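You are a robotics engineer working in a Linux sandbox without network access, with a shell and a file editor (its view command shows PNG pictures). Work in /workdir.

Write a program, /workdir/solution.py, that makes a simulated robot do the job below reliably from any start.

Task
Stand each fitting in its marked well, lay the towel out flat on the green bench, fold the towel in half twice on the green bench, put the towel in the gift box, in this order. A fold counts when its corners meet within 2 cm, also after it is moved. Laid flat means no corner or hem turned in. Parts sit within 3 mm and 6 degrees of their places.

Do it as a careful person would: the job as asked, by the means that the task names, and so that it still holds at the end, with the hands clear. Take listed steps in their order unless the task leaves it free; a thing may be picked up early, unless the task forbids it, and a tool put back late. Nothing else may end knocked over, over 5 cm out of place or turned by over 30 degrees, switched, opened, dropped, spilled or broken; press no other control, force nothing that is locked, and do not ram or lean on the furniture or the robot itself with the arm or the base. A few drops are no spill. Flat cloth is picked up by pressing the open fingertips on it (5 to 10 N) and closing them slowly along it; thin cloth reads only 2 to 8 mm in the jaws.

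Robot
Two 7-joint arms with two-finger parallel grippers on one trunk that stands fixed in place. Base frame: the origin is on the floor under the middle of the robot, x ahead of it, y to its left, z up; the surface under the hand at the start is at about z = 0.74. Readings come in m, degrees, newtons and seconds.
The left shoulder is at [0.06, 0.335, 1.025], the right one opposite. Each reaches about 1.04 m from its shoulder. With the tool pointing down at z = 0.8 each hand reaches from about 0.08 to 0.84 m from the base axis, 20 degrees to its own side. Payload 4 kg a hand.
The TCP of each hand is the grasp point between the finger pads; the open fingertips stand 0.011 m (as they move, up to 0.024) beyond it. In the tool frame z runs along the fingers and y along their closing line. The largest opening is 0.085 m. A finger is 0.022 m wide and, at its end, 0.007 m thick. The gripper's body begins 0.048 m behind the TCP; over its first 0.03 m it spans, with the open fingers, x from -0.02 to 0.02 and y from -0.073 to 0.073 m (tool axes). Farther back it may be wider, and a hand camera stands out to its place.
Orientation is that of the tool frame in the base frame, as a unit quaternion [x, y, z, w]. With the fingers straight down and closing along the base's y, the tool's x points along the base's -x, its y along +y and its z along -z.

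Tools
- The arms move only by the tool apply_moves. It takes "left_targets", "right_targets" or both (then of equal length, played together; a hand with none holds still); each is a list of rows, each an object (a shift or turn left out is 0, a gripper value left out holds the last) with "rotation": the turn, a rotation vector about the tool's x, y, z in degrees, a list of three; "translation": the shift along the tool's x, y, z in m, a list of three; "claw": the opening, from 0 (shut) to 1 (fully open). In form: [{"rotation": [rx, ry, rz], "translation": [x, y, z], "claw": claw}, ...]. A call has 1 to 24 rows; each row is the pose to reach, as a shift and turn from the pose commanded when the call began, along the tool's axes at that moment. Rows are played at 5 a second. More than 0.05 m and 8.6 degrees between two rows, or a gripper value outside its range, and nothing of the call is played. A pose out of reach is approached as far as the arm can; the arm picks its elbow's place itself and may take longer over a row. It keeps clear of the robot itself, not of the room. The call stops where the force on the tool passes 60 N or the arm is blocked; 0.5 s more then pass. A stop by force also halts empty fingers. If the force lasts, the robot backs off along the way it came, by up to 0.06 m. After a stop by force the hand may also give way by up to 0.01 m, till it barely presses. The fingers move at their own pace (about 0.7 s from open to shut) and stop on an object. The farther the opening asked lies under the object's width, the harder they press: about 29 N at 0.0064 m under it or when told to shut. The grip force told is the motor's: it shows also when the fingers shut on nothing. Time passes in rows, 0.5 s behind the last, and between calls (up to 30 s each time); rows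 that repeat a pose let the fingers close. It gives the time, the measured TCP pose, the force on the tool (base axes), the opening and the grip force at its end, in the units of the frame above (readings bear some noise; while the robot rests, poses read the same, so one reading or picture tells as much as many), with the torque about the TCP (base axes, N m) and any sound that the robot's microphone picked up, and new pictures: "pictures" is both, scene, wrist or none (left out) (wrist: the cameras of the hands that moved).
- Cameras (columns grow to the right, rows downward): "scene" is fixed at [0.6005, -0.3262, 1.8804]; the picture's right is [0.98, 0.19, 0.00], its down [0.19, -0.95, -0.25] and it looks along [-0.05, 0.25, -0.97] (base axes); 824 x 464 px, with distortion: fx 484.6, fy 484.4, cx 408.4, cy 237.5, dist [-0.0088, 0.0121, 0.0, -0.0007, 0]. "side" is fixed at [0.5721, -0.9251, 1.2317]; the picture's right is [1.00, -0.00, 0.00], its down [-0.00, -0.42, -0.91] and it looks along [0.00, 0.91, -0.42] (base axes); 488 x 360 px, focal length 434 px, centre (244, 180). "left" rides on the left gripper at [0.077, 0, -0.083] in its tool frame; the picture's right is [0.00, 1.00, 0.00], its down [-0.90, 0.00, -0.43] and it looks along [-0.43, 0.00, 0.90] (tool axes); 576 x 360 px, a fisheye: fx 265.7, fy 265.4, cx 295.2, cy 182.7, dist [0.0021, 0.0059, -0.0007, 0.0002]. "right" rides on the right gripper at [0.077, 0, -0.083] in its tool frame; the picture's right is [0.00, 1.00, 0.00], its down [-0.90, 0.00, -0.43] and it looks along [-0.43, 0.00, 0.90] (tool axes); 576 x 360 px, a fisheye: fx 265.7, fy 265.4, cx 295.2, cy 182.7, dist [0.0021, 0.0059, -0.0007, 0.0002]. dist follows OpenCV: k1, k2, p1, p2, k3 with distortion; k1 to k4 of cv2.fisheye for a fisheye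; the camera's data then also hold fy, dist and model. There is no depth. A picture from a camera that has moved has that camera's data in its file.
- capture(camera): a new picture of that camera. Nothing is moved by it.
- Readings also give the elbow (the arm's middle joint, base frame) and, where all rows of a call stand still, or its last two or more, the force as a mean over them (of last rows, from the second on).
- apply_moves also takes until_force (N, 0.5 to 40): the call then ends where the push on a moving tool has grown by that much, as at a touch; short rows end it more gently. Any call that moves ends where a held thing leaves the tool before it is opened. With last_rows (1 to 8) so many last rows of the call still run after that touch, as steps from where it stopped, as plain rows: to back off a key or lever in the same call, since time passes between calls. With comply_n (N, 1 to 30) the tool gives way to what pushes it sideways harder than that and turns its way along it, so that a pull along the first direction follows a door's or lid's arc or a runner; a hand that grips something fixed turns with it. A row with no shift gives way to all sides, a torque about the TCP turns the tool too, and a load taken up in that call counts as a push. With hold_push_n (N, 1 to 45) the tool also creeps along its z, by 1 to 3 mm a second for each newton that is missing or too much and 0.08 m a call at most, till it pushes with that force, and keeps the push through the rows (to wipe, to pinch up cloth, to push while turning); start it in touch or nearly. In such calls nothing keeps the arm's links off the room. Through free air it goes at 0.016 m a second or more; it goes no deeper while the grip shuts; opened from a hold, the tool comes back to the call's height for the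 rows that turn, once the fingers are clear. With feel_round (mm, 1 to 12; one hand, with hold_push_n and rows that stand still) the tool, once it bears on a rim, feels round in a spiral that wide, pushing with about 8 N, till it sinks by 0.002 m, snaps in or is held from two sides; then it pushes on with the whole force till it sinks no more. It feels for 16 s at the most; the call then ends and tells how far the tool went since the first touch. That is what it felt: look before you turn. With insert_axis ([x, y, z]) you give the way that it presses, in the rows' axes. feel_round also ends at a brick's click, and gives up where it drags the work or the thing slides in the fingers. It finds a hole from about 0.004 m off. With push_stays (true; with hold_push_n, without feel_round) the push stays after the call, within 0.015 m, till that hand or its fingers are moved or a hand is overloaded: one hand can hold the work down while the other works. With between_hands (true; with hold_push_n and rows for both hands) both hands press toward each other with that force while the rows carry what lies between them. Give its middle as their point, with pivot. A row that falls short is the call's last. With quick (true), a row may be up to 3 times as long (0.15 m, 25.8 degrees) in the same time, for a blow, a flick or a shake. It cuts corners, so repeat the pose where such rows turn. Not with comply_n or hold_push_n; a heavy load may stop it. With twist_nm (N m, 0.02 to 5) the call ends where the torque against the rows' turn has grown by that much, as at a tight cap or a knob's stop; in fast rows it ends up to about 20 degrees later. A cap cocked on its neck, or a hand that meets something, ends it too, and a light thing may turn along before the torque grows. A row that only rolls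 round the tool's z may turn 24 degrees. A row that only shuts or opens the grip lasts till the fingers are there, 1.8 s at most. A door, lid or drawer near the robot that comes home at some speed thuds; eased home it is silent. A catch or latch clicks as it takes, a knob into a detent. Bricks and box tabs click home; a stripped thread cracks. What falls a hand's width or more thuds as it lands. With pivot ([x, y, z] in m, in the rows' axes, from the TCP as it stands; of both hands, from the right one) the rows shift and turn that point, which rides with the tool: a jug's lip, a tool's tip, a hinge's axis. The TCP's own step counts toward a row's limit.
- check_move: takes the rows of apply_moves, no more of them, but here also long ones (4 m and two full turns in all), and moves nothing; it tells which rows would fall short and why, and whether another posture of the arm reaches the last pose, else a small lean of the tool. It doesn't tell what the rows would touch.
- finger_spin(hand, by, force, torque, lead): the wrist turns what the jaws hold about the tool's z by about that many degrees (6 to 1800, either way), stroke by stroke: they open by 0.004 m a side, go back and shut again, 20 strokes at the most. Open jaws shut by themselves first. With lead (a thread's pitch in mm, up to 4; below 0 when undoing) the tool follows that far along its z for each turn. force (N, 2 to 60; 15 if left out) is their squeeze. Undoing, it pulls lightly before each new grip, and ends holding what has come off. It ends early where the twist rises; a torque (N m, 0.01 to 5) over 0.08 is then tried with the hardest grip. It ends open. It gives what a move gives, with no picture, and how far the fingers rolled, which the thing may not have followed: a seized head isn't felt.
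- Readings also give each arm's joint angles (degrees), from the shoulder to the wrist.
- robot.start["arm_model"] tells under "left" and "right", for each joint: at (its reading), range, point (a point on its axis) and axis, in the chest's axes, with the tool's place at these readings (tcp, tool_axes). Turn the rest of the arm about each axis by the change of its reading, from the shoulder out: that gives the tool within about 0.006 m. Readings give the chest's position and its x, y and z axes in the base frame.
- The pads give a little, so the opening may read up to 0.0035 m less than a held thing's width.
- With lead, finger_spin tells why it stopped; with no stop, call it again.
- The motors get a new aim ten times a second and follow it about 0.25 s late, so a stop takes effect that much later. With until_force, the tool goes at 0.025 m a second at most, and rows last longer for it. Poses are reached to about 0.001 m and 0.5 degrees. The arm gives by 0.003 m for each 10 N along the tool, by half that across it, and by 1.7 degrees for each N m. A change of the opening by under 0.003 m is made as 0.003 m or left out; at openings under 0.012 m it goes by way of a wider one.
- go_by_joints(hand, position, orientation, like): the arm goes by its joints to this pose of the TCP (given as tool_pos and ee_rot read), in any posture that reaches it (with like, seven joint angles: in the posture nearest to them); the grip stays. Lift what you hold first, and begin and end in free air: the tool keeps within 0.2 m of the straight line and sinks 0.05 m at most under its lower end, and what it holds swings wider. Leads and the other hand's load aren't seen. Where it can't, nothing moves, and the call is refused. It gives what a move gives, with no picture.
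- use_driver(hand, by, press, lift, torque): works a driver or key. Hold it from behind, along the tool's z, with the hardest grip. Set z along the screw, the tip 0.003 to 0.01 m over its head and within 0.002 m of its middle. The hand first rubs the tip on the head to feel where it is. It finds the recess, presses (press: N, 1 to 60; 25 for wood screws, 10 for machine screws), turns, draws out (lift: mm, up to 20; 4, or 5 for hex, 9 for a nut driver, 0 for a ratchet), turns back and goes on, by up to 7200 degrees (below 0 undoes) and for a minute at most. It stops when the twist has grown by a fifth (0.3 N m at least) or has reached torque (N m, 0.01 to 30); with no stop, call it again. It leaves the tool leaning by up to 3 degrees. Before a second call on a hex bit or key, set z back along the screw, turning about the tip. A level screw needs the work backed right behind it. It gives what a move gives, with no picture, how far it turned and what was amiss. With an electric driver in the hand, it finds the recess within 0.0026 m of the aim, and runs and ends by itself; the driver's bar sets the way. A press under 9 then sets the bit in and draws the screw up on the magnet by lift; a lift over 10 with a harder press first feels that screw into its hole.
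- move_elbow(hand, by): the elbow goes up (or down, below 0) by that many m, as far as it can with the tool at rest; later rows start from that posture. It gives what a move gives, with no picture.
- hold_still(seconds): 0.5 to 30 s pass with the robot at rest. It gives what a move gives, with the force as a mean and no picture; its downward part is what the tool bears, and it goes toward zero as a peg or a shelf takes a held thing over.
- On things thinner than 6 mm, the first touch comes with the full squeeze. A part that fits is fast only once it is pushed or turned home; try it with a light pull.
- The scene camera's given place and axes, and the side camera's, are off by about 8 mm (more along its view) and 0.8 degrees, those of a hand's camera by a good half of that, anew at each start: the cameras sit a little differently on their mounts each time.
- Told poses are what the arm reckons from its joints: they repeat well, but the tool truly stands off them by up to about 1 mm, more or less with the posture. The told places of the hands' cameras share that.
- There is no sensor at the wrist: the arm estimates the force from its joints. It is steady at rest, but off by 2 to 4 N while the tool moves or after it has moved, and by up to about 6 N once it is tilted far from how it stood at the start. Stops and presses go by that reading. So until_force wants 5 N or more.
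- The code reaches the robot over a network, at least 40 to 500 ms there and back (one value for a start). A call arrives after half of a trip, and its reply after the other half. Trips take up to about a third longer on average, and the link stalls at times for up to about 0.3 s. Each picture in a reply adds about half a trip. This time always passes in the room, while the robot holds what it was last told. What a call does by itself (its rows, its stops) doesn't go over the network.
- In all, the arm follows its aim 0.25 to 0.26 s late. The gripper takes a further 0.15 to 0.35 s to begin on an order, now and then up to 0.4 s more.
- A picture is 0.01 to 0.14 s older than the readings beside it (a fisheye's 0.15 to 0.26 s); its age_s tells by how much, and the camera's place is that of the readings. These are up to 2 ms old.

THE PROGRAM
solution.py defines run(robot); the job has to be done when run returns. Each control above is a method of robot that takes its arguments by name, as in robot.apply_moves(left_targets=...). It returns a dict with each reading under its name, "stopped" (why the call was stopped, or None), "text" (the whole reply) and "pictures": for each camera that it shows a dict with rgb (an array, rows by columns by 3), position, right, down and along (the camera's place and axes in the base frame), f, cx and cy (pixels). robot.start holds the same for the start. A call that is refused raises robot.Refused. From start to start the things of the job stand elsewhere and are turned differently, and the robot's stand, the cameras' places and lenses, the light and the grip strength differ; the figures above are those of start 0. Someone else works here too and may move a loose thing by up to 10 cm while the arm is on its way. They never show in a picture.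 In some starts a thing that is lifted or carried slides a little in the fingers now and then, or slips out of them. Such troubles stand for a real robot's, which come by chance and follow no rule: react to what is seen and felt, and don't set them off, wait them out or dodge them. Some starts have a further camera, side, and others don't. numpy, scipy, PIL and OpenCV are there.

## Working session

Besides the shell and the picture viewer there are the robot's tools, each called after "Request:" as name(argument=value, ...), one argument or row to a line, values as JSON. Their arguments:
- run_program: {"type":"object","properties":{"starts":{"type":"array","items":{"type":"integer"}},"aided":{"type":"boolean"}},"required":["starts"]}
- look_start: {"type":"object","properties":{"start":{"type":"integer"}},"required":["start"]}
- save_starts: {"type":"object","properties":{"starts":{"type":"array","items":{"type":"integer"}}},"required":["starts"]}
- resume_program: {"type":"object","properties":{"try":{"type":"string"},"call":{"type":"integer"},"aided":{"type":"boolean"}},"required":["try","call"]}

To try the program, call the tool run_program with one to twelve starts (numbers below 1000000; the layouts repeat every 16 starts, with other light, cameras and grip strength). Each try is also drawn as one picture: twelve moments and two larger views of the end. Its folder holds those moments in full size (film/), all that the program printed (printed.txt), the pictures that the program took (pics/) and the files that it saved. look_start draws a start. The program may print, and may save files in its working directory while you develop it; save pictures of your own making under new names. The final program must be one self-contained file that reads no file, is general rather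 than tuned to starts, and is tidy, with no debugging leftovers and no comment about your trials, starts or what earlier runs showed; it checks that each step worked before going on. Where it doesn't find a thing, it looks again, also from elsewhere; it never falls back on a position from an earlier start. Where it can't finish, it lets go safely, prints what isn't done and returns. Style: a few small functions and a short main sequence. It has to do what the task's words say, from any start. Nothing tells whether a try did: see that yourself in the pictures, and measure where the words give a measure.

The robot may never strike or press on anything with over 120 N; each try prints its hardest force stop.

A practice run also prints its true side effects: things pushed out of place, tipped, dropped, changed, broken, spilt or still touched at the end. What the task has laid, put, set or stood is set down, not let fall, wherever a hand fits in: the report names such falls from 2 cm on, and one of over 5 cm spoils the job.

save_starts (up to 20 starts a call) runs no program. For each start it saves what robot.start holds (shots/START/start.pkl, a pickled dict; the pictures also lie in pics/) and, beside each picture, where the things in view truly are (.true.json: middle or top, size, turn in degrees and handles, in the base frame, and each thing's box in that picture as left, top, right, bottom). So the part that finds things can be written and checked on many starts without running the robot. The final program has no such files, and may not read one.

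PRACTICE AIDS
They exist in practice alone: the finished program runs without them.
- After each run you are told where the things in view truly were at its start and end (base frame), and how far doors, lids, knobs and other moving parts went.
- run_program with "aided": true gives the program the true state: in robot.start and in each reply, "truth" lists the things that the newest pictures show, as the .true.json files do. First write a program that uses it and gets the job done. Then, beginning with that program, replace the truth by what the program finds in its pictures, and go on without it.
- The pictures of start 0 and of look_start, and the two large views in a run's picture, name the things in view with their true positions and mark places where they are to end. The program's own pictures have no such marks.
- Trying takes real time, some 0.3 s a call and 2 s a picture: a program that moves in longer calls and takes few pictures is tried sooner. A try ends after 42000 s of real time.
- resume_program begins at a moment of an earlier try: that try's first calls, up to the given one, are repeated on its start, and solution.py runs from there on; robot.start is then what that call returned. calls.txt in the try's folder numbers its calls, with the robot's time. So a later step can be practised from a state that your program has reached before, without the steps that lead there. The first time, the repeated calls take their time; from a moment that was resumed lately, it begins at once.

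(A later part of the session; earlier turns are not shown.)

View /tmp/m0.png

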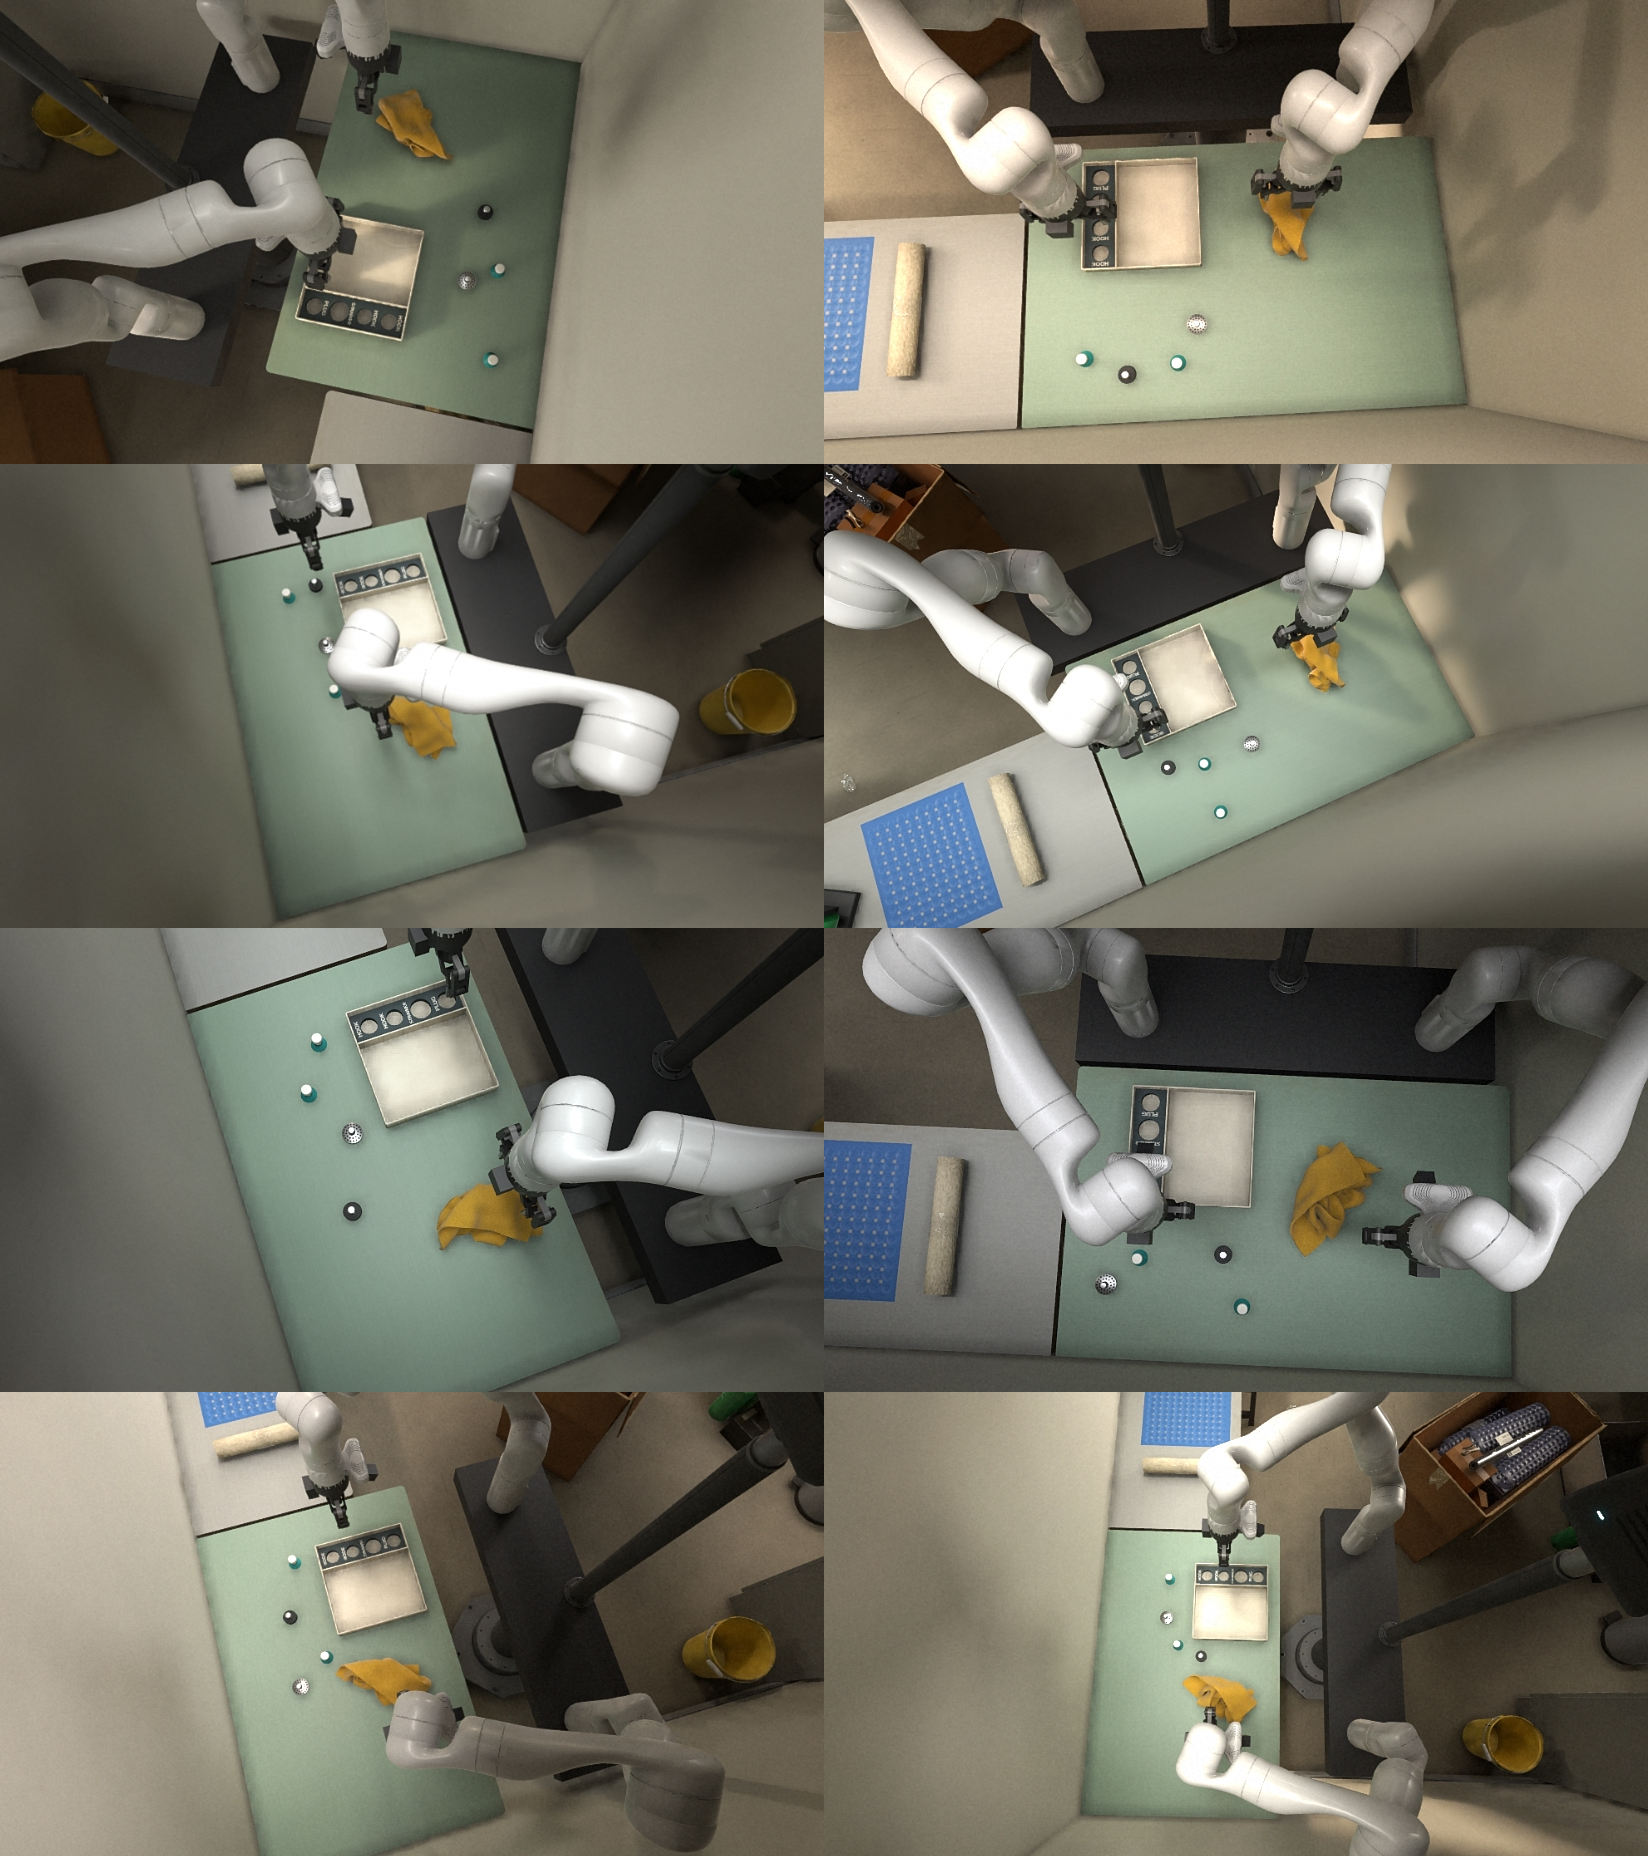

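View /tmp/m1.png

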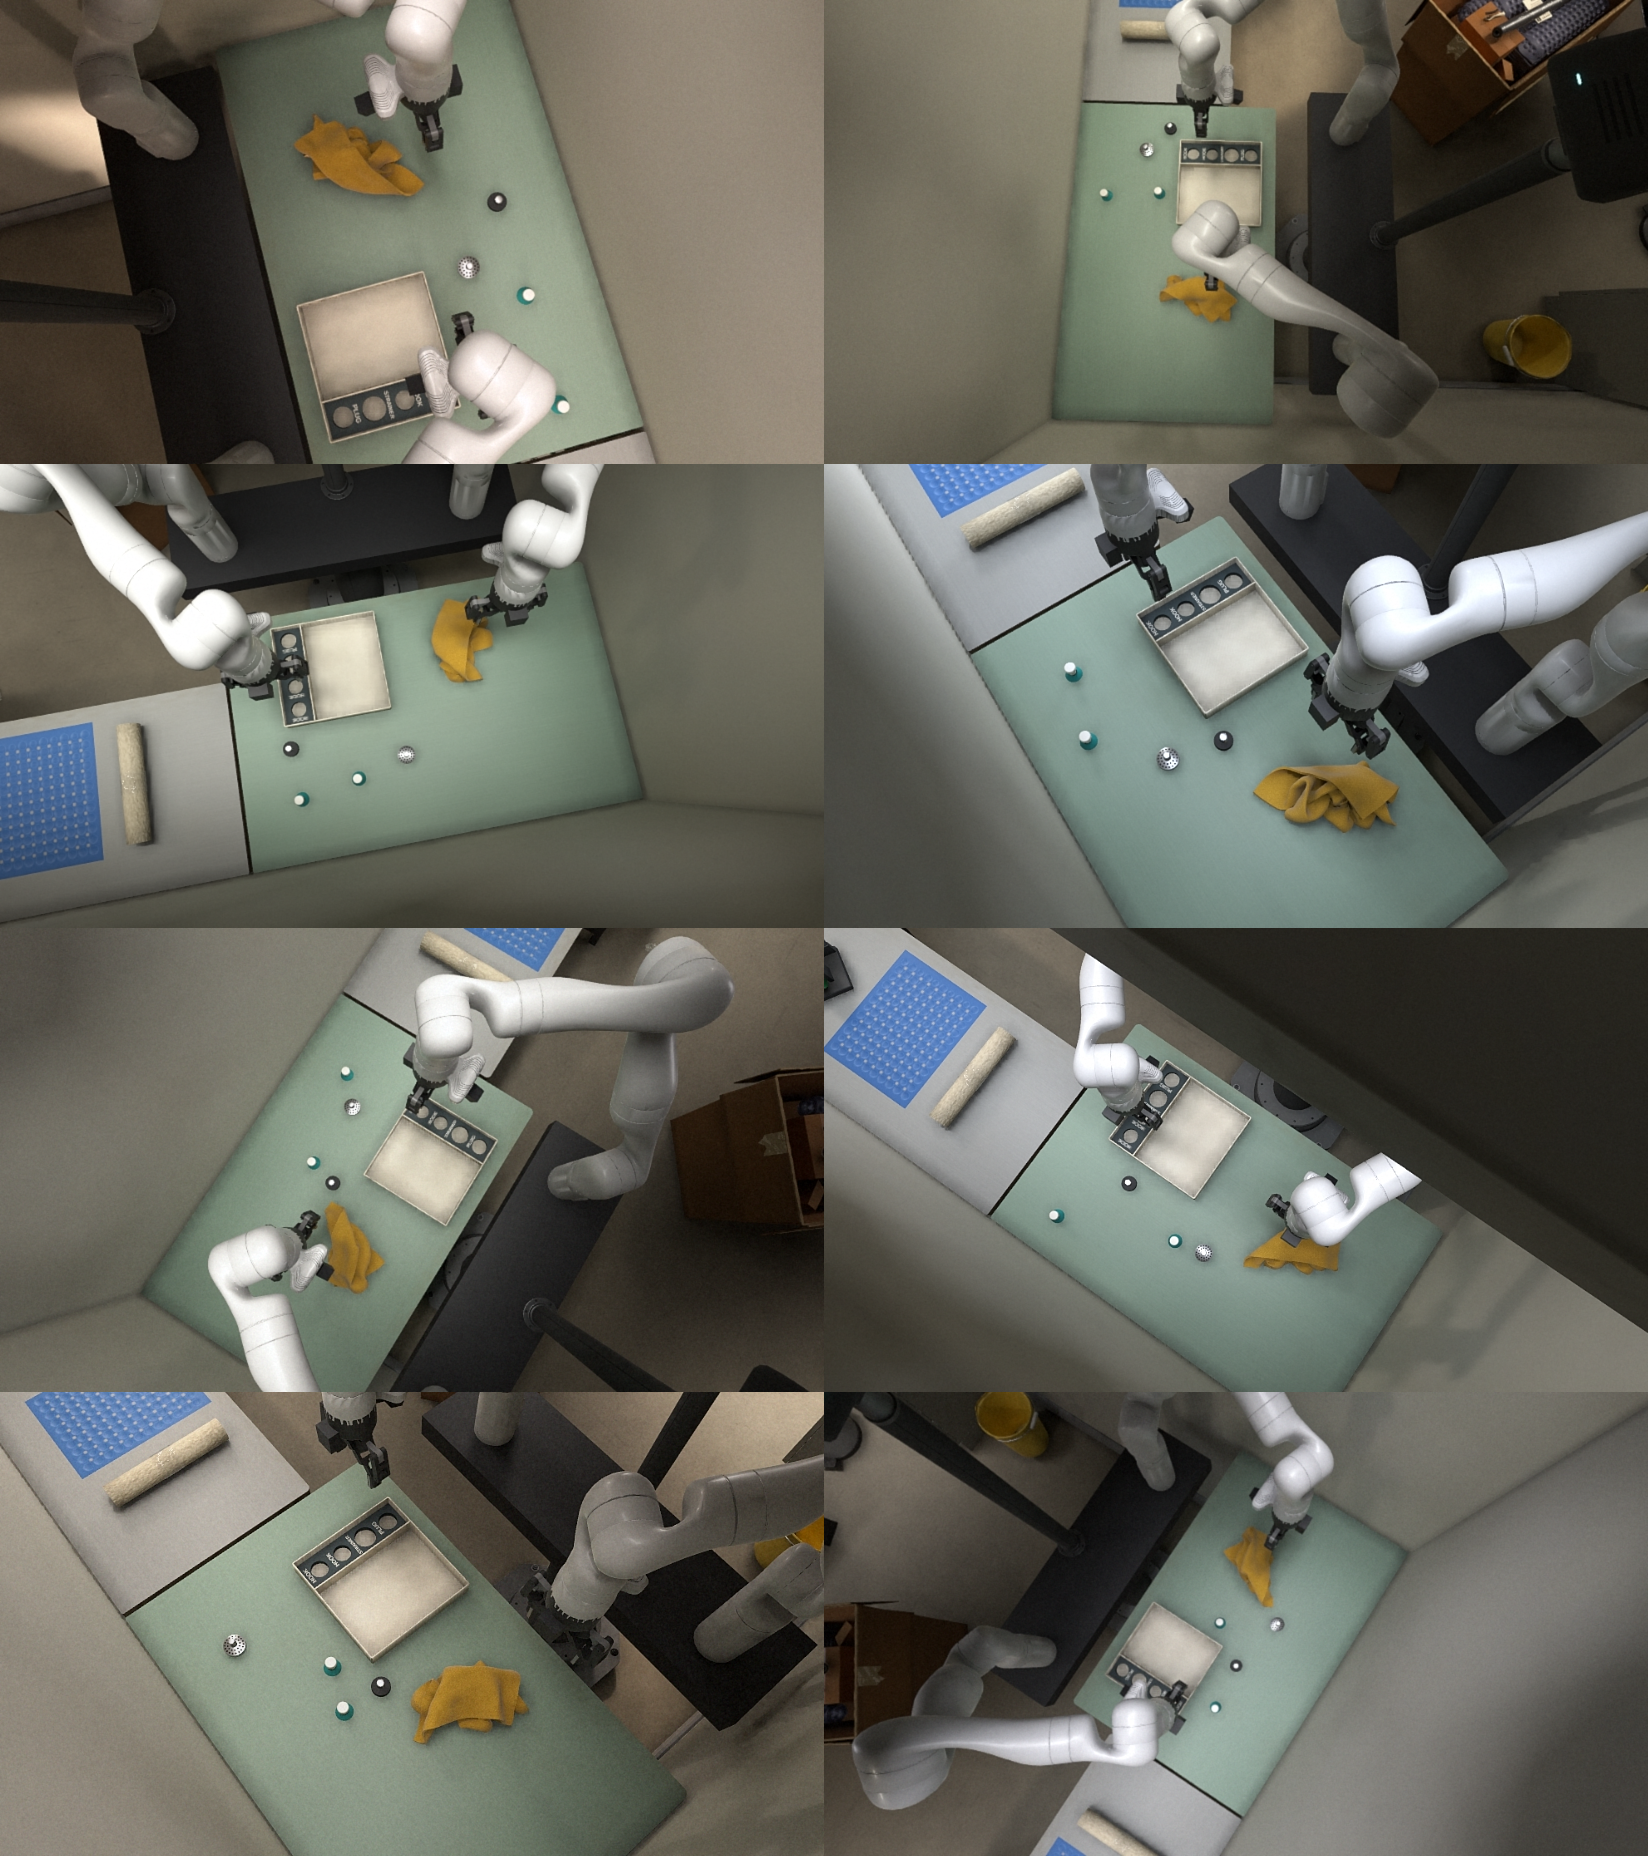

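```bash
cd /workdir; python3 -c "
import json,pickle,numpy as np
for i in range(16):
    s=pickle.load(open(f'shots/{i}/start.pkl','rb'))
    P=s['pictures']
    print('==',i,s['left_tool_pos'],s['right_tool_pos'],s['chest position'],list(P), P['scene']['position'], P['scene']['f'], P['left']['f'], P['left'].get('model'))
    seen=set()
    for c in ['scene','left','right']:
      for t in json.load(open(f'shots/{i}/pics/000_{c}.true.json'))['things']:
        t.pop('box',None)
        k=json.dumps(t)
        if k in seen: continue
        seen.add(k)
        if i>3 and t['name'] in('suction hook',): continue
        print('  ',t['name'],*[f'{v}' for a,v in t.items() if a not in('name','corners','tilt','foot_top_z')])
"
```

```text
== 0 [0.4297, 0.1616, 1.0671] [0.4281, -0.1674, 1.0775] [-0.0001, 0.0001, 1.0248] ['scene', 'right', 'left', 'side'] [ 0.6005 -0.3262  1.8804] 484.6 265.7 fisheye
   bath plug [0.707, 0.07, 0.757] [0.038, 0.038, 0.034] -26.0
   drain strainer [0.691, -0.107, 0.758] [0.044, 0.044, 0.036] 112.0
   suction hook [0.777, -0.276, 0.759] [0.035, 0.035, 0.038] -121.0
   suction hook [0.761, -0.069, 0.759] [0.035, 0.035, 0.038] 162.0
   towel [0.485, 0.258, 0.765] 0.806 [[0.466, 0.373, 0.743], [0.498, 0.294, 0.743], [0.605, 0.2, 0.746], [0.473, 0.363, 0.761]] 0.2
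   green bench [0.585, 0.07, 0.74] [0.93, 0.6] -90.0
   gift box [0.445, -0.108, 0.744] [0.179, 0.242] -90.0
   gift box [0.445, -0.145, 0.757] [0.262, 0.25, 0.035] -90.0
== 1 [0.4462, 0.1088, 1.0359] [0.4746, -0.265, 1.0247] [-0.0001, -0.0001, 1.0248] ['scene', 'right', 'left', 'side'] [ 0.7263 -0.0158  1.9322] 524.8 265.7 fisheye
   bath plug [0.747, -0.232, 0.757] [0.038, 0.038, 0.034] 98.0
   drain strainer [0.648, -0.079, 0.758] [0.044, 0.044, 0.036] -112.0
   suction hook [0.728, -0.123, 0.759] [0.035, 0.035, 0.038] 32.0
   suction hook [0.71, -0.322, 0.759] [0.035, 0.035, 0.038] -139.0
   towel [0.406, 0.135, 0.771] 0.821 [[0.311, 0.205, 0.753], [0.41, 0.173, 0.743], [0.518, 0.165, 0.743], [0.346, 0.204, 0.762]] 0.19
   green bench [0.535, 0.02, 0.74] [0.93, 0.6] -90.0
   gift box [0.395, -0.158, 0.744] [0.179, 0.242] -90.0
   gift box [0.395, -0.195, 0.757] [0.262, 0.25, 0.035] -90.0
== 2 [0.4431, 0.1225, 1.0537] [0.49, -0.2354, 1.0557] [-0.0, -0.0, 1.0247] ['scene', 'right', 'left', 'side'] [0.4442 0.3292 1.9126] 456.5 265.7 fisheye
   bath plug [0.523, -0.317, 0.757] [0.038, 0.038, 0.034] 5.0
   drain strainer [0.533, -0.138, 0.758] [0.044, 0.044, 0.036] -120.0
   suction hook [0.539, -0.009, 0.759] [0.035, 0.035, 0.038] 90.0
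   suction hook [0.602, -0.302, 0.759] [0.035, 0.035, 0.038] 143.0
   towel [0.356, 0.125, 0.768] 0.818 [[0.334, 0.23, 0.743], [0.366, 0.154, 0.743], [0.461, 0.036, 0.743], [0.37, 0.212, 0.75]] 0.19
   green bench [0.485, 0.02, 0.74] [0.93, 0.6] -90.0
   gift box [0.345, -0.158, 0.744] [0.179, 0.242] -90.0
   gift box [0.345, -0.195, 0.757] [0.262, 0.25, 0.035] -90.0
== 3 [0.4347, 0.1499, 1.0532] [0.4852, -0.2451, 1.057] [0.0001, -0.0001, 1.0248] ['scene', 'right', 'left', 'side'] [ 0.6526 -0.1117  1.9221] 440.5 265.7 fisheye
   bath plug [0.545, -0.243, 0.757] [0.038, 0.038, 0.034] 0.0
   drain strainer [0.576, -0.017, 0.758] [0.044, 0.044, 0.036] 106.0
   suction hook [0.574, -0.153, 0.759] [0.035, 0.035, 0.038] -145.0
   suction hook [0.704, -0.162, 0.759] [0.035, 0.035, 0.038] -70.0
   towel [0.426, 0.246, 0.772] 0.821 [[0.333, 0.313, 0.748], [0.438, 0.29, 0.743], [0.534, 0.273, 0.743], [0.37, 0.324, 0.761]] 0.19
   green bench [0.485, 0.07, 0.74] [0.93, 0.6] -90.0
   gift box [0.345, -0.108, 0.744] [0.179, 0.242] -90.0
   gift box [0.345, -0.145, 0.757] [0.262, 0.25, 0.035] -90.0
== 4 [0.4291, 0.1657, 1.0683] [0.4131, -0.2016, 1.0747] [-0.0001, -0.0001, 1.0247] ['scene', 'right', 'left', 'side'] [0.6355 0.2418 1.9305] 595.2 265.7 fisheye
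   bath plug [0.692, 0.077, 0.757] [0.038, 0.038, 0.034] -51.0
   drain strainer [0.64, -0.077, 0.758] [0.044, 0.044, 0.036] -99.0
   towel [0.442, 0.174, 0.768] 0.813 [[0.346, 0.248, 0.753], [0.447, 0.217, 0.743], [0.552, 0.208, 0.743], [0.385, 0.253, 0.761]] 0.19
   green bench [0.585, 0.02, 0.74] [0.93, 0.6] -90.0
   gift box [0.445, -0.158, 0.744] [0.179, 0.242] -90.0
   gift box [0.445, -0.195, 0.757] [0.262, 0.25, 0.035] -90.0
== 5 [0.5151, 0.1725, 1.0383] [0.49, -0.2352, 1.0132] [0.0001, 0.0, 1.0249] ['scene', 'right', 'left', 'side'] [ 0.5196 -0.1073  1.9486] 559.9 265.7 fisheye
   bath plug [0.57, -0.116, 0.757] [0.038, 0.038, 0.034] 45.0
   drain strainer [0.643, -0.358, 0.758] [0.044, 0.044, 0.036] -65.0
   towel [0.423, 0.106, 0.763] 0.805 [[0.371, 0.215, 0.755], [0.428, 0.147, 0.745], [0.566, 0.056, 0.748], [0.399, 0.171, 0.783]] 0.24
   green bench [0.485, 0.02, 0.74] [0.93, 0.6] -90.0
   gift box [0.345, -0.158, 0.744] [0.179, 0.242] -90.0
   gift box [0.345, -0.195, 0.757] [0.262, 0.25, 0.035] -90.0
== 6 [0.4977, 0.2181, 1.0046] [0.5219, -0.2944, 1.0168] [-0.0, 0.0002, 1.0249] ['scene', 'right', 'left', 'side'] [0.5079 0.2114 1.9392] 446.3 265.7 fisheye
   bath plug [0.736, -0.154, 0.757] [0.038, 0.038, 0.034] -97.0
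   drain strainer [0.752, 0.04, 0.758] [0.044, 0.044, 0.036] -19.0
   towel [0.525, 0.088, 0.765] 0.802 [[0.482, 0.19, 0.743], [0.532, 0.121, 0.743], [0.656, 0.034, 0.743], [0.497, 0.191, 0.76]] 0.2
   green bench [0.635, 0.02, 0.74] [0.93, 0.6] -90.0
   gift box [0.495, -0.158, 0.744] [0.179, 0.242] -90.0
   gift box [0.495, -0.195, 0.757] [0.262, 0.25, 0.035] -90.0
== 7 [0.537, 0.3232, 0.9908] [0.515, -0.1742, 1.0431] [0.0001, 0.0001, 1.0248] ['scene', 'right', 'left', 'side'] [0.4843 0.2284 1.949 ] 364.4 265.7 fisheye
   bath plug [0.589, 0.092, 0.757] [0.038, 0.038, 0.034] 49.0
   drain strainer [0.712, -0.037, 0.758] [0.044, 0.044, 0.036] -49.0
   towel [0.505, 0.227, 0.766] 0.812 [[0.466, 0.329, 0.752], [0.51, 0.259, 0.745], [0.649, 0.183, 0.75], [0.473, 0.296, 0.779]] 0.22
   green bench [0.635, 0.12, 0.74] [0.93, 0.6] -90.0
   gift box [0.495, -0.058, 0.744] [0.179, 0.242] -90.0
   gift box [0.495, -0.095, 0.757] [0.262, 0.25, 0.035] -90.0
== 8 [0.5212, 0.1535, 1.0226] [0.4903, -0.2349, 1.0254] [0.0, 0.0001, 1.025] ['scene', 'right', 'left', 'side'] [ 0.4132 -0.1606  1.9438] 624.3 265.7 fisheye
   bath plug [0.648, 0.031, 0.757] [0.038, 0.038, 0.034] -93.0
   drain strainer [0.557, -0.078, 0.758] [0.044, 0.044, 0.036] -97.0
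   towel [0.391, 0.192, 0.764] 0.804 [[0.339, 0.301, 0.752], [0.401, 0.225, 0.743], [0.519, 0.104, 0.751], [0.382, 0.27, 0.767]] 0.22
   green bench [0.485, 0.02, 0.74] [0.93, 0.6] -90.0
   gift box [0.345, -0.158, 0.744] [0.179, 0.242] -90.0
   gift box [0.345, -0.195, 0.757] [0.262, 0.25, 0.035] -90.0
== 9 [0.4446, 0.1175, 1.0438] [0.4844, -0.2461, 0.9937] [-0.0001, 0.0002, 1.0247] ['scene', 'right', 'left', 'side'] [0.4042 0.2156 1.9409] 406.8 265.7 fisheye
   bath plug [0.606, -0.322, 0.757] [0.038, 0.038, 0.034] 67.0
   drain strainer [0.675, -0.25, 0.758] [0.044, 0.044, 0.036] 168.0
   towel [0.497, 0.189, 0.773] 0.825 [[0.404, 0.263, 0.758], [0.508, 0.223, 0.743], [0.604, 0.211, 0.743], [0.457, 0.27, 0.757]] 0.18
   green bench [0.585, 0.07, 0.74] [0.93, 0.6] -90.0
   gift box [0.445, -0.108, 0.744] [0.179, 0.242] -90.0
   gift box [0.445, -0.145, 0.757] [0.262, 0.25, 0.035] -90.0
== 10 [0.465, 0.2824, 1.023] [0.5159, -0.1702, 1.0312] [0.0001, -0.0001, 1.0248] ['scene', 'right', 'left', 'side'] [0.7482 0.041  1.9363] 484.6 265.7 fisheye
   bath plug [0.622, -0.223, 0.757] [0.038, 0.038, 0.034] -114.0
   drain strainer [0.688, 0.052, 0.758] [0.044, 0.044, 0.036] -93.0
   towel [0.432, 0.233, 0.764] 0.807 [[0.328, 0.307, 0.749], [0.455, 0.315, 0.743], [0.539, 0.272, 0.743], [0.369, 0.302, 0.77]] 0.23
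   green bench [0.585, 0.12, 0.74] [0.93, 0.6] -90.0
   gift box [0.445, -0.058, 0.744] [0.179, 0.242] -90.0
   gift box [0.445, -0.095, 0.757] [0.262, 0.25, 0.035] -90.0
== 11 [0.4162, 0.1959, 1.0785] [0.5113, -0.1826, 1.0438] [-0.0001, -0.0001, 1.0248] ['scene', 'right', 'left', 'side'] [0.6796 0.3431 1.906 ] 622.5 265.7 fisheye
   bath plug [0.516, 0.043, 0.757] [0.038, 0.038, 0.034] -132.0
   drain strainer [0.625, 0.014, 0.758] [0.044, 0.044, 0.036] -92.0
   towel [0.4, 0.251, 0.764] 0.809 [[0.345, 0.358, 0.758], [0.413, 0.284, 0.744], [0.527, 0.159, 0.752], [0.394, 0.315, 0.772]] 0.23
   green bench [0.535, 0.07, 0.74] [0.93, 0.6] -90.0
   gift box [0.395, -0.108, 0.744] [0.179, 0.242] -90.0
   gift box [0.395, -0.145, 0.757] [0.262, 0.25, 0.035] -90.0
== 12 [0.5272, 0.1313, 0.9944] [0.4678, -0.2762, 1.0682] [0.0, 0.0, 1.0249] ['scene', 'right', 'left', 'side'] [ 0.3763 -0.0358  1.9523] 460.0 265.7 fisheye
   bath plug [0.579, -0.004, 0.757] [0.038, 0.038, 0.034] 45.0
   drain strainer [0.645, -0.202, 0.758] [0.044, 0.044, 0.036] 170.0
   towel [0.451, 0.118, 0.768] 0.82 [[0.43, 0.218, 0.743], [0.459, 0.146, 0.744], [0.556, 0.039, 0.743], [0.454, 0.215, 0.743]] 0.2
   green bench [0.535, 0.02, 0.74] [0.93, 0.6] -90.0
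   gift box [0.395, -0.158, 0.744] [0.179, 0.242] -90.0
   gift box [0.395, -0.195, 0.757] [0.262, 0.25, 0.035] -90.0
== 13 [0.5025, 0.2068, 1.0448] [0.5024, -0.2064, 1.0161] [-0.0, 0.0, 1.025] ['scene', 'right', 'left', 'side'] [0.6513 0.1202 2.305 ] 627.1 265.7 fisheye
   bath plug [0.629, -0.171, 0.757] [0.038, 0.038, 0.034] 11.0
   drain strainer [0.663, 0.081, 0.758] [0.044, 0.044, 0.036] -82.0
   towel [0.52, 0.265, 0.765] 0.801 [[0.51, 0.377, 0.744], [0.534, 0.3, 0.744], [0.635, 0.181, 0.747], [0.511, 0.37, 0.757]] 0.2
   green bench [0.585, 0.07, 0.74] [0.93, 0.6] -90.0
   gift box [0.445, -0.108, 0.744] [0.179, 0.242] -90.0
   gift box [0.445, -0.145, 0.757] [0.262, 0.25, 0.035] -90.0
== 14 [0.4324, 0.156, 1.052] [0.4735, -0.2667, 1.0457] [-0.0, -0.0, 1.0246] ['scene', 'right', 'left', 'side'] [0.8009 0.2607 1.91  ] 627.1 265.7 fisheye
   bath plug [0.636, -0.016, 0.757] [0.038, 0.038, 0.034] -62.0
   drain strainer [0.807, -0.262, 0.758] [0.044, 0.044, 0.036] 7.0
   towel [0.527, 0.107, 0.766] 0.808 [[0.449, 0.195, 0.754], [0.541, 0.142, 0.743], [0.653, 0.102, 0.743], [0.497, 0.196, 0.756]] 0.2
   green bench [0.635, 0.02, 0.74] [0.93, 0.6] -90.0
   gift box [0.495, -0.158, 0.744] [0.179, 0.242] -90.0
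   gift box [0.495, -0.195, 0.757] [0.262, 0.25, 0.035] -90.0
== 15 [0.4938, 0.3122, 0.9786] [0.5018, -0.209, 1.0055] [-0.0, -0.0, 1.0248] ['scene', 'right', 'left', 'side'] [ 0.5743 -0.032   1.9517] 395.9 265.7 fisheye
   bath plug [0.584, -0.041, 0.757] [0.038, 0.038, 0.034] -67.0
   drain strainer [0.621, 0.132, 0.758] [0.044, 0.044, 0.036] 148.0
   towel [0.464, 0.247, 0.765] 0.811 [[0.439, 0.353, 0.743], [0.474, 0.279, 0.743], [0.581, 0.171, 0.743], [0.465, 0.353, 0.743]] 0.21
   green bench [0.535, 0.07, 0.74] [0.93, 0.6] -90.0
   gift box [0.395, -0.108, 0.744] [0.179, 0.242] -90.0
   gift box [0.395, -0.145, 0.757] [0.262, 0.25, 0.035] -90.0
```

```bash
mkdir -p /workdir/dev; cd /workdir; cat > dev/base0.py <<'EOF'
import time, pickle
import cv2
import numpy as np
from scipy.spatial.transform import Rotation as Rot

DOWN = np.diag([-1.0, 1.0, -1.0])
def down(yaw=0.0, pitch=0.0, roll=0.0):
    return Rot.from_euler('z', yaw, degrees=True).as_matrix() @ DOWN @ Rot.from_euler('yx', [pitch, roll], degrees=True).as_matrix()

class Rig:
    def __init__(s, robot):
        s.robot = robot; s.last = robot.start; s.log = []
    def pose(s, h):
        return np.array(s.last[h + '_tool_pos']), Rot.from_quat(s.last[h + '_ee_rot']).as_matrix()
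    def move(s, step=0.04, turn=8.0, pictures=None, hold=0, **kw):
        goals = {h: kw.pop(h) for h in ('left', 'right') if h in kw}
        goals = {h: (g if isinstance(g, list) else [g]) for h, g in goals.items()}
        cur = {h: s.pose(h) for h in goals}
        paths = {h: [] for h in goals}
        for k in range(len(next(iter(goals.values())))):
            n = 1; seg = {}
            for h in goals:
                g = tuple(goals[h][k]) + (None,) * 3
                p = cur[h][0] if g[0] is None else np.array(g[0], float)
                R = cur[h][1] if g[1] is None else g[1]
                rv = Rot.from_matrix(cur[h][1].T @ R).as_rotvec()
                n = max(n, int(np.ceil(np.linalg.norm(p - cur[h][0]) / step)), int(np.ceil(np.degrees(np.linalg.norm(rv)) / turn)))
                seg[h] = (p, R, rv, g[2])
            for h, (p, R, rv, c) in seg.items():
                for i in range(1, n + 1):
                    paths[h].append((cur[h][0] + (p - cur[h][0]) * i / n, cur[h][1] @ Rot.from_rotvec(rv * i / n).as_matrix(), c))
                cur[h] = (p, R)
        for h in paths: paths[h] += [paths[h][-1]] * hold
        N = len(next(iter(paths.values())))
        ref = {h: s.pose(h) for h in goals}
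        for a in range(0, N, 24):
            args = {}
            for h in goals:
                p0, R0 = ref[h]; rows = []
                for p, R, c in paths[h][a:a + 24]:
                    r = dict(translation=(R0.T @ (p - p0)).tolist(), rotation=Rot.from_matrix(R0.T @ R).as_rotvec(degrees=True).tolist())
                    if c is not None: r['claw'] = float(c)
                    rows.append(r)
                args[h + '_targets'] = rows; ref[h] = paths[h][a:a + 24][-1][:2]
            if pictures and a + 24 >= N: args['pictures'] = pictures
            t = time.time()
            s.last = s.robot.apply_moves(**args, **kw)
            s.note('move', t)
            if s.last['stopped']: break
        return s.last
    def note(s, what, t):
        L = s.last
        print(what, 'clk %.1f real %.1f' % (L['clock'], time.time() - t), *[f"{h[0]}:{L.get(h+'_tool_pos')} w{L.get(h+'_width')} F{L.get(h+'_ft_force')}" for h in ('left', 'right')], L['stopped'] or '')
        s.log.append(L)
    def save(s): pickle.dump(s.log, open('log.pkl', 'wb'))
    def truth(s, name):
        tr = s.last.get('truth') or s.robot.start['truth']
        if isinstance(tr, dict): tr = tr['things']
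        return [t for t in tr if t['name'] == name]
EOF
cat > dev/e1.py <<'EOF'
def run(robot):
    g = Rig(robot)
    print(type(robot.start['truth']), robot.start['truth'])
    print([a for a in dir(robot) if not a.startswith('_')])
    T = g.truth('towel')[0]
    S = np.array(g.truth('drain strainer')[0]['centre'])
    r = g.move(right=([0.44, -0.24, 0.86], down(0)), left=([0.50, 0.26, 0.92], down(0)), hold=2, pictures='both')
    print(r['text']); print(r.keys())
    r = g.move(right=(S + [0.02, 0, 0.06], down(0)), left=([0.50, 0.26, 0.92], down(-90)), hold=2, pictures='both')
    r = g.move(right=(S + [-0.08, 0.05, 0.08], down(0, -35)), hold=2, pictures='wrist')
    r = g.move(right=([0.45, -0.2, 1.0], down(0)), left=([0.595, 0.205, 0.80], down(0), 0.4), hold=2, pictures='both')
    r = g.move(left=([0.59, 0.205, 0.745], down(0), 0.4), until_force=6, step=0.01)
    print(r['text'])
    r = g.move(left=(None, None, 0.0), hold=6, pictures='wrist')
    print(r['text'])
    r = g.move(left=([0.52, 0.2, 1.2], down(0)), hold=4, pictures='both')
    print(r['text'], g.truth('towel'))
    r = robot.capture(camera='side'); print(r.keys(), r['text'])
    r = g.move(right=([0.45, -0.15, 1.0], down(90, -60)), hold=2, pictures='wrist')
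    g.save()
EOF
cat dev/base0.py dev/e1.py > solution.py
```

```text
(no output)
```

Request:
run_program(
  starts=[0],
  aided=true,
)

```text
start 0: the program ran to its end; ended at 26 s after 9 calls; force stops 0; side effects: gift towel is still touched; picture: runs/002_start0/film.png
truly, at the start (base frame, m): bath plug middle [0.707, 0.07, 0.757], turned -26.0 degrees; drain strainer middle [0.691, -0.107, 0.758], turned 112.0 degrees; suction hook middle [0.777, -0.276, 0.759], turned -121.0 degrees; suction hook middle [0.761, -0.069, 0.759], turned 162.0 degrees; towel middle [0.485, 0.258, 0.765], its own corners [[0.466, 0.373, 0.743], [0.498, 0.294, 0.743], [0.605, 0.2, 0.746], [0.473, 0.363, 0.761]], 20% lying open; green bench top [0.585, 0.07, 0.74], turned -90.0 degrees; gift box top [0.445, -0.108, 0.744], turned -90.0 degrees; gift box middle [0.445, -0.145, 0.757], turned -90.0 degrees
truly, at the end (base frame, m): bath plug middle [0.707, 0.07, 0.757], turned -26.0 degrees; drain strainer middle [0.691, -0.107, 0.758], turned 112.0 degrees; suction hook middle [0.777, -0.276, 0.759], turned -121.0 degrees; suction hook middle [0.761, -0.069, 0.759], turned 162.0 degrees; towel middle [0.493, 0.203, 0.966], its own corners [[0.438, 0.217, 0.743], [0.532, 0.156, 0.841], [0.53, 0.204, 1.162], [0.457, 0.253, 0.971]], 11% lying open; green bench top [0.585, 0.07, 0.74], turned -90.0 degrees; gift box top [0.445, -0.108, 0.744], turned -90.0 degrees; gift box middle [0.445, -0.145, 0.757], turned -90.0 degrees
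s the tool got
move clk 16.7 real 12.4 l:[0.5925, 0.2047, 0.7675] w0.0032 F[0.0, -0.3, 3.0] r:[0.4492, -0.2005, 0.9995] w0.0852 F[-0.8, 0.4, -0.4] 
clock: 16.7
left_tool_pos: [0.5925, 0.2047, 0.7675]
left_ee_rot: [0.0, 1.0, 0.0, 0.002]
left_ft_force: [0.0, -0.3, 3.0]
left_mean force: [0.05, -0.34, 3.02]
left_moment: [0.07, -0.34, -0.07]
left_width: 0.0032
left_grip_force: 28.7
left_joint angles: [-12.0, 60.9, -49.2, 83.4, 50.5, 59.0, 130.9]
left_elbow: [0.416, 0.4141, 1.2338]
right_tool_pos: [0.4492, -0.2005, 0.9995]
right_ee_rot: [0.001, 1.0, 0.001, 0.001]
right_ft_force: [-0.8, 0.4, -0.4]
right_mean force: [-0.81, 0.44, -0.41]
right_moment: [0.02, -0.17, 0.25]
right_width: 0.0852
right_grip_force: 0.1
right_joint angles: [-4.7, 19.3, -31.0, 95.1, 10.5, 68.4, 151.2]
right_elbow: [0.1949, -0.3469, 1.4229]
left joints allow a turn about the tool's z of: [50.0, -360.0]
chest position: [-0.0002, 0.0001, 1.0248]
chest axes: [[1.0, 0.0, 0.0001], [0.0, 1.0, 0.0], [-0.0001, 0.0, 1.0]]
stops so far: 1
move clk 20.7 real 17.2 l:[0.5216, 0.2005, 1.1989] w0.0032 F[-0.3, 0.5, -0.2] r:[0.4492, -0.2005, 0.9995] w0.0852 F[-0.3, 0.4, -0.3] 
clock: 20.7
left_tool_pos: [0.5216, 0.2005, 1.1989]
left_ee_rot: [0.001, 1.0, 0.001, -0.003]
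left_ft_force: [-0.3, 0.5, -0.2]
left_mean force: [-0.36, 0.63, 0.21]
left_moment: [-0.06, -0.46, -0.1]
left_width: 0.0032
left_grip_force: 29.1
left_joint angles: [-6.5, 34.5, -60.8, 42.9, 32.8, 114.8, 145.8]
left_elbow: [0.291, 0.3649, 1.3751]
right_tool_pos: [0.4492, -0.2005, 0.9995]
right_ee_rot: [0.001, 1.0, 0.001, 0.001]
right_ft_force: [-0.3, 0.4, -0.3]
right_mean force: [-0.4, 0.47, -0.36]
right_moment: [0.06, -0.11, 0.24]
right_width: 0.0852
right_grip_force: 0.0
right_joint angles: [-4.7, 19.3, -31.0, 95.1, 10.5, 68.4, 151.2]
right_elbow: [0.1949, -0.3469, 1.4229]
left joints allow a turn about the tool's z of: [30.0, -340.0]
chest position: [-0.0001, 0.0001, 1.0248]
chest axes: [[1.0, 0.0, 0.0], [0.0, 1.0, 0.0], [0.0, 0.0, 1.0]]
stops so far: 1 [{'name': 'towel', 'centre': [0.493, 0.201, 0.966], 'corners': [[0.436, 0.215, 0.743], [0.474, 0.133, 0.928], [0.551, 0.175, 0.835], [0.505, 0.268, 0.801]], 'top_z': 1.19, 'own_corners': [[0.436, 0.215, 0.743], [0.529, 0.151, 0.842], [0.53, 0.204, 1.162], [0.456, 0.251, 0.97]], 'lies_open': 0.11}]
dict_keys(['stopped', 'text', 'taken', 'truth', 'pictures']) taken
move clk 26.0 real 18.6 l:[0.5216, 0.2006, 1.1989] w0.0032 F[0.6, 1.0, -0.2] r:[0.4477, -0.1529, 1.0003] w0.0852 F[0.7, 0.2, -2.8]
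```

```bash
cd /workdir; ls -R . | grep -v shots | head -60
```

```text
.:
dev
pics
runs
solution.py
start0

./dev:
base0.py
e1.py

./pics:

./runs:
002_start0

./runs/002_start0:
calls.txt
film
film.png
log.pkl
pics
printed.txt
solution.py

./runs/002_start0/film:
00_0s.png
01_2s.png
02_2s.png
03_5s.png
04_11s.png
05_11s.png
06_17s.png
07_17s.png
08_21s.png
09_26s.png
10_26s.png
11_26s.png

./runs/002_start0/pics:
000_left.json
000_left.png
000_right.json
000_right.png
000_scene.json
000_scene.png
000_side.json
000_side.png
001_left.json
001_left.png
001_right.json
001_right.png
001_scene.json
001_scene.png
002_left.json
002_left.png
002_right.json
002_right.png
002_scene.json
002_scene.png
```

```bash
cd /workdir/runs/002_start0; cat calls.txt; grep -v "^left_\|^right_\|^chest" printed.txt | cut -c1-600 | head -60; ls pics
```

```text
1 2.3 s apply_moves
2 5.0 s apply_moves
3 7.8 s apply_moves
4 10.8 s apply_moves
5 13.9 s apply_moves
6 16.7 s apply_moves
7 20.7 s apply_moves
8 21.3 s capture
9 26.0 s apply_moves
<class 'list'> [{'name': 'bath plug', 'centre': [0.707, 0.07, 0.757], 'size': [0.038, 0.038, 0.034], 'yaw': -26.0, 'tilt': 0, 'foot_top_z': [0.74, 0.774]}, {'name': 'drain strainer', 'centre': [0.691, -0.107, 0.758], 'size': [0.044, 0.044, 0.036], 'yaw': 112.0, 'tilt': 0, 'foot_top_z': [0.74, 0.776]}, {'name': 'suction hook', 'centre': [0.777, -0.276, 0.759], 'size': [0.035, 0.035, 0.038], 'yaw': -121.0, 'tilt': 0, 'foot_top_z': [0.74, 0.778]}, {'name': 'suction hook', 'centre': [0.761, -0.069, 0.759], 'size': [0.035, 0.035, 0.038], 'yaw': 162.0, 'tilt': 0, 'foot_top_z': [0.74, 0.778]}, {'name
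['Refused', 'start']
move clk 2.3 real 5.6 l:[0.4999, 0.2602, 0.9199] w0.0852 F[-0.9, -0.5, 1.8] r:[0.4392, -0.2399, 0.8594] w0.0852 F[0.9, -0.4, -0.3] 
clock: 2.3
left joints allow a turn about the tool's z of: [60.0, -360.0]
right joints allow a turn about the tool's z of: [360.0, -70.0]
dict_keys(['stopped', 'text', 'clock', 'left_tool_pos', 'left_ee_rot', 'left_ft_force', 'left_mean force', 'left_moment', 'left_width', 'left_grip_force', 'left_joint angles', 'left_elbow', 'right_tool_pos', 'right_ee_rot', 'right_ft_force', 'right_mean force', 'right_moment', 'right_width', 'right_grip_force', 'right_joint angles', 'right_elbow', "left joints allow a turn about the tool's z of", "right joints allow a turn about the tool's z of", 'chest position', 'chest axes', 'truth', 'pictures'])
move clk 5.0 real 5.7 l:[0.5005, 0.2601, 0.9223] w0.0852 F[-1.1, 0.7, 1.4] r:[0.5782, -0.1728, 0.8389] w0.0852 F[-0.4, 0.0, -2.5] stopped in row 8 (left hand): the arm was blocked (upper arm on something outside); the commanded pose is now the measured one
move clk 7.8 real 4.7 l:[0.5001, 0.2603, 0.9217] w0.0852 F[-0.8, 0.5, 1.3] r:[0.6109, -0.0569, 0.8384] w0.0852 F[-0.2, -0.7, -1.1] 
move clk 10.8 real 8.3 l:[0.5949, 0.2061, 0.7999] w0.034 F[-0.7, -0.6, 0.1] r:[0.4491, -0.2005, 0.9995] w0.0852 F[-1.1, 0.6, -0.3] 
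move clk 13.9 real 11.6 l:[0.5928, 0.2044, 0.7667] w0.034 F[-0.1, 0.5, 2.3] r:[0.4492, -0.2005, 0.9995] w0.0852 F[-0.7, 0.5, -0.5] stopped in row 5 (left hand): the force on the tool changed by as much as was asked; the commanded pose now lies on the row's line, as far along as the tool got
clock: 13.9
left joints allow a turn about the tool's z of: [50.0, -360.0]
stops so far: 1
stopped in row 5 (left hand): the force on the tool changed by as much as was asked; the commanded pose now lies on the row's line, as far along as the tool got
move clk 16.7 real 12.4 l:[0.5925, 0.2047, 0.7675] w0.0032 F[0.0, -0.3, 3.0] r:[0.4492, -0.2005, 0.9995] w0.0852 F[-0.8, 0.4, -0.4] 
clock: 16.7
left joints allow a turn about the tool's z of: [50.0, -360.0]
stops so far: 1
move clk 20.7 real 17.2 l:[0.5216, 0.2005, 1.1989] w0.0032 F[-0.3, 0.5, -0.2] r:[0.4492, -0.2005, 0.9995] w0.0852 F[-0.3, 0.4, -0.3] 
clock: 20.7
left joints allow a turn about the tool's z of: [30.0, -340.0]
stops so far: 1 [{'name': 'towel', 'centre': [0.493, 0.201, 0.966], 'corners': [[0.436, 0.215, 0.743], [0.474, 0.133, 0.928], [0.551, 0.175, 0.835], [0.505, 0.268, 0.801]], 'top_z': 1.19, 'own_corners': [[0.436, 0.215, 0.743], [0.529, 0.151, 0.842], [0.53, 0.204, 1.162], [0.456, 0.251, 0.97]], 'lies_open': 0.11}]
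dict_keys(['stopped', 'text', 'taken', 'truth', 'pictures']) taken
move clk 26.0 real 18.6 l:[0.5216, 0.2006, 1.1989] w0.0032 F[0.6, 1.0, -0.2] r:[0.4477, -0.1529, 1.0003] w0.0852 F[0.7, 0.2, -2.8] 
000_left.json
000_left.png
000_right.json
000_right.png
000_scene.json
000_scene.png
000_side.json
000_side.png
001_left.json
001_left.png
001_right.json
001_right.png
001_scene.json
001_scene.png
002_left.json
002_left.png
002_right.json
002_right.png
002_scene.json
002_scene.png
003_right.json
003_right.png
004_left.json
004_left.png
004_right.json
004_right.png
004_scene.json
004_scene.png
006_left.json
006_left.png
008_left.json
008_left.png
008_scene.json
008_scene.png
009_side.json
009_side.png
010_right.json
010_right.png
```

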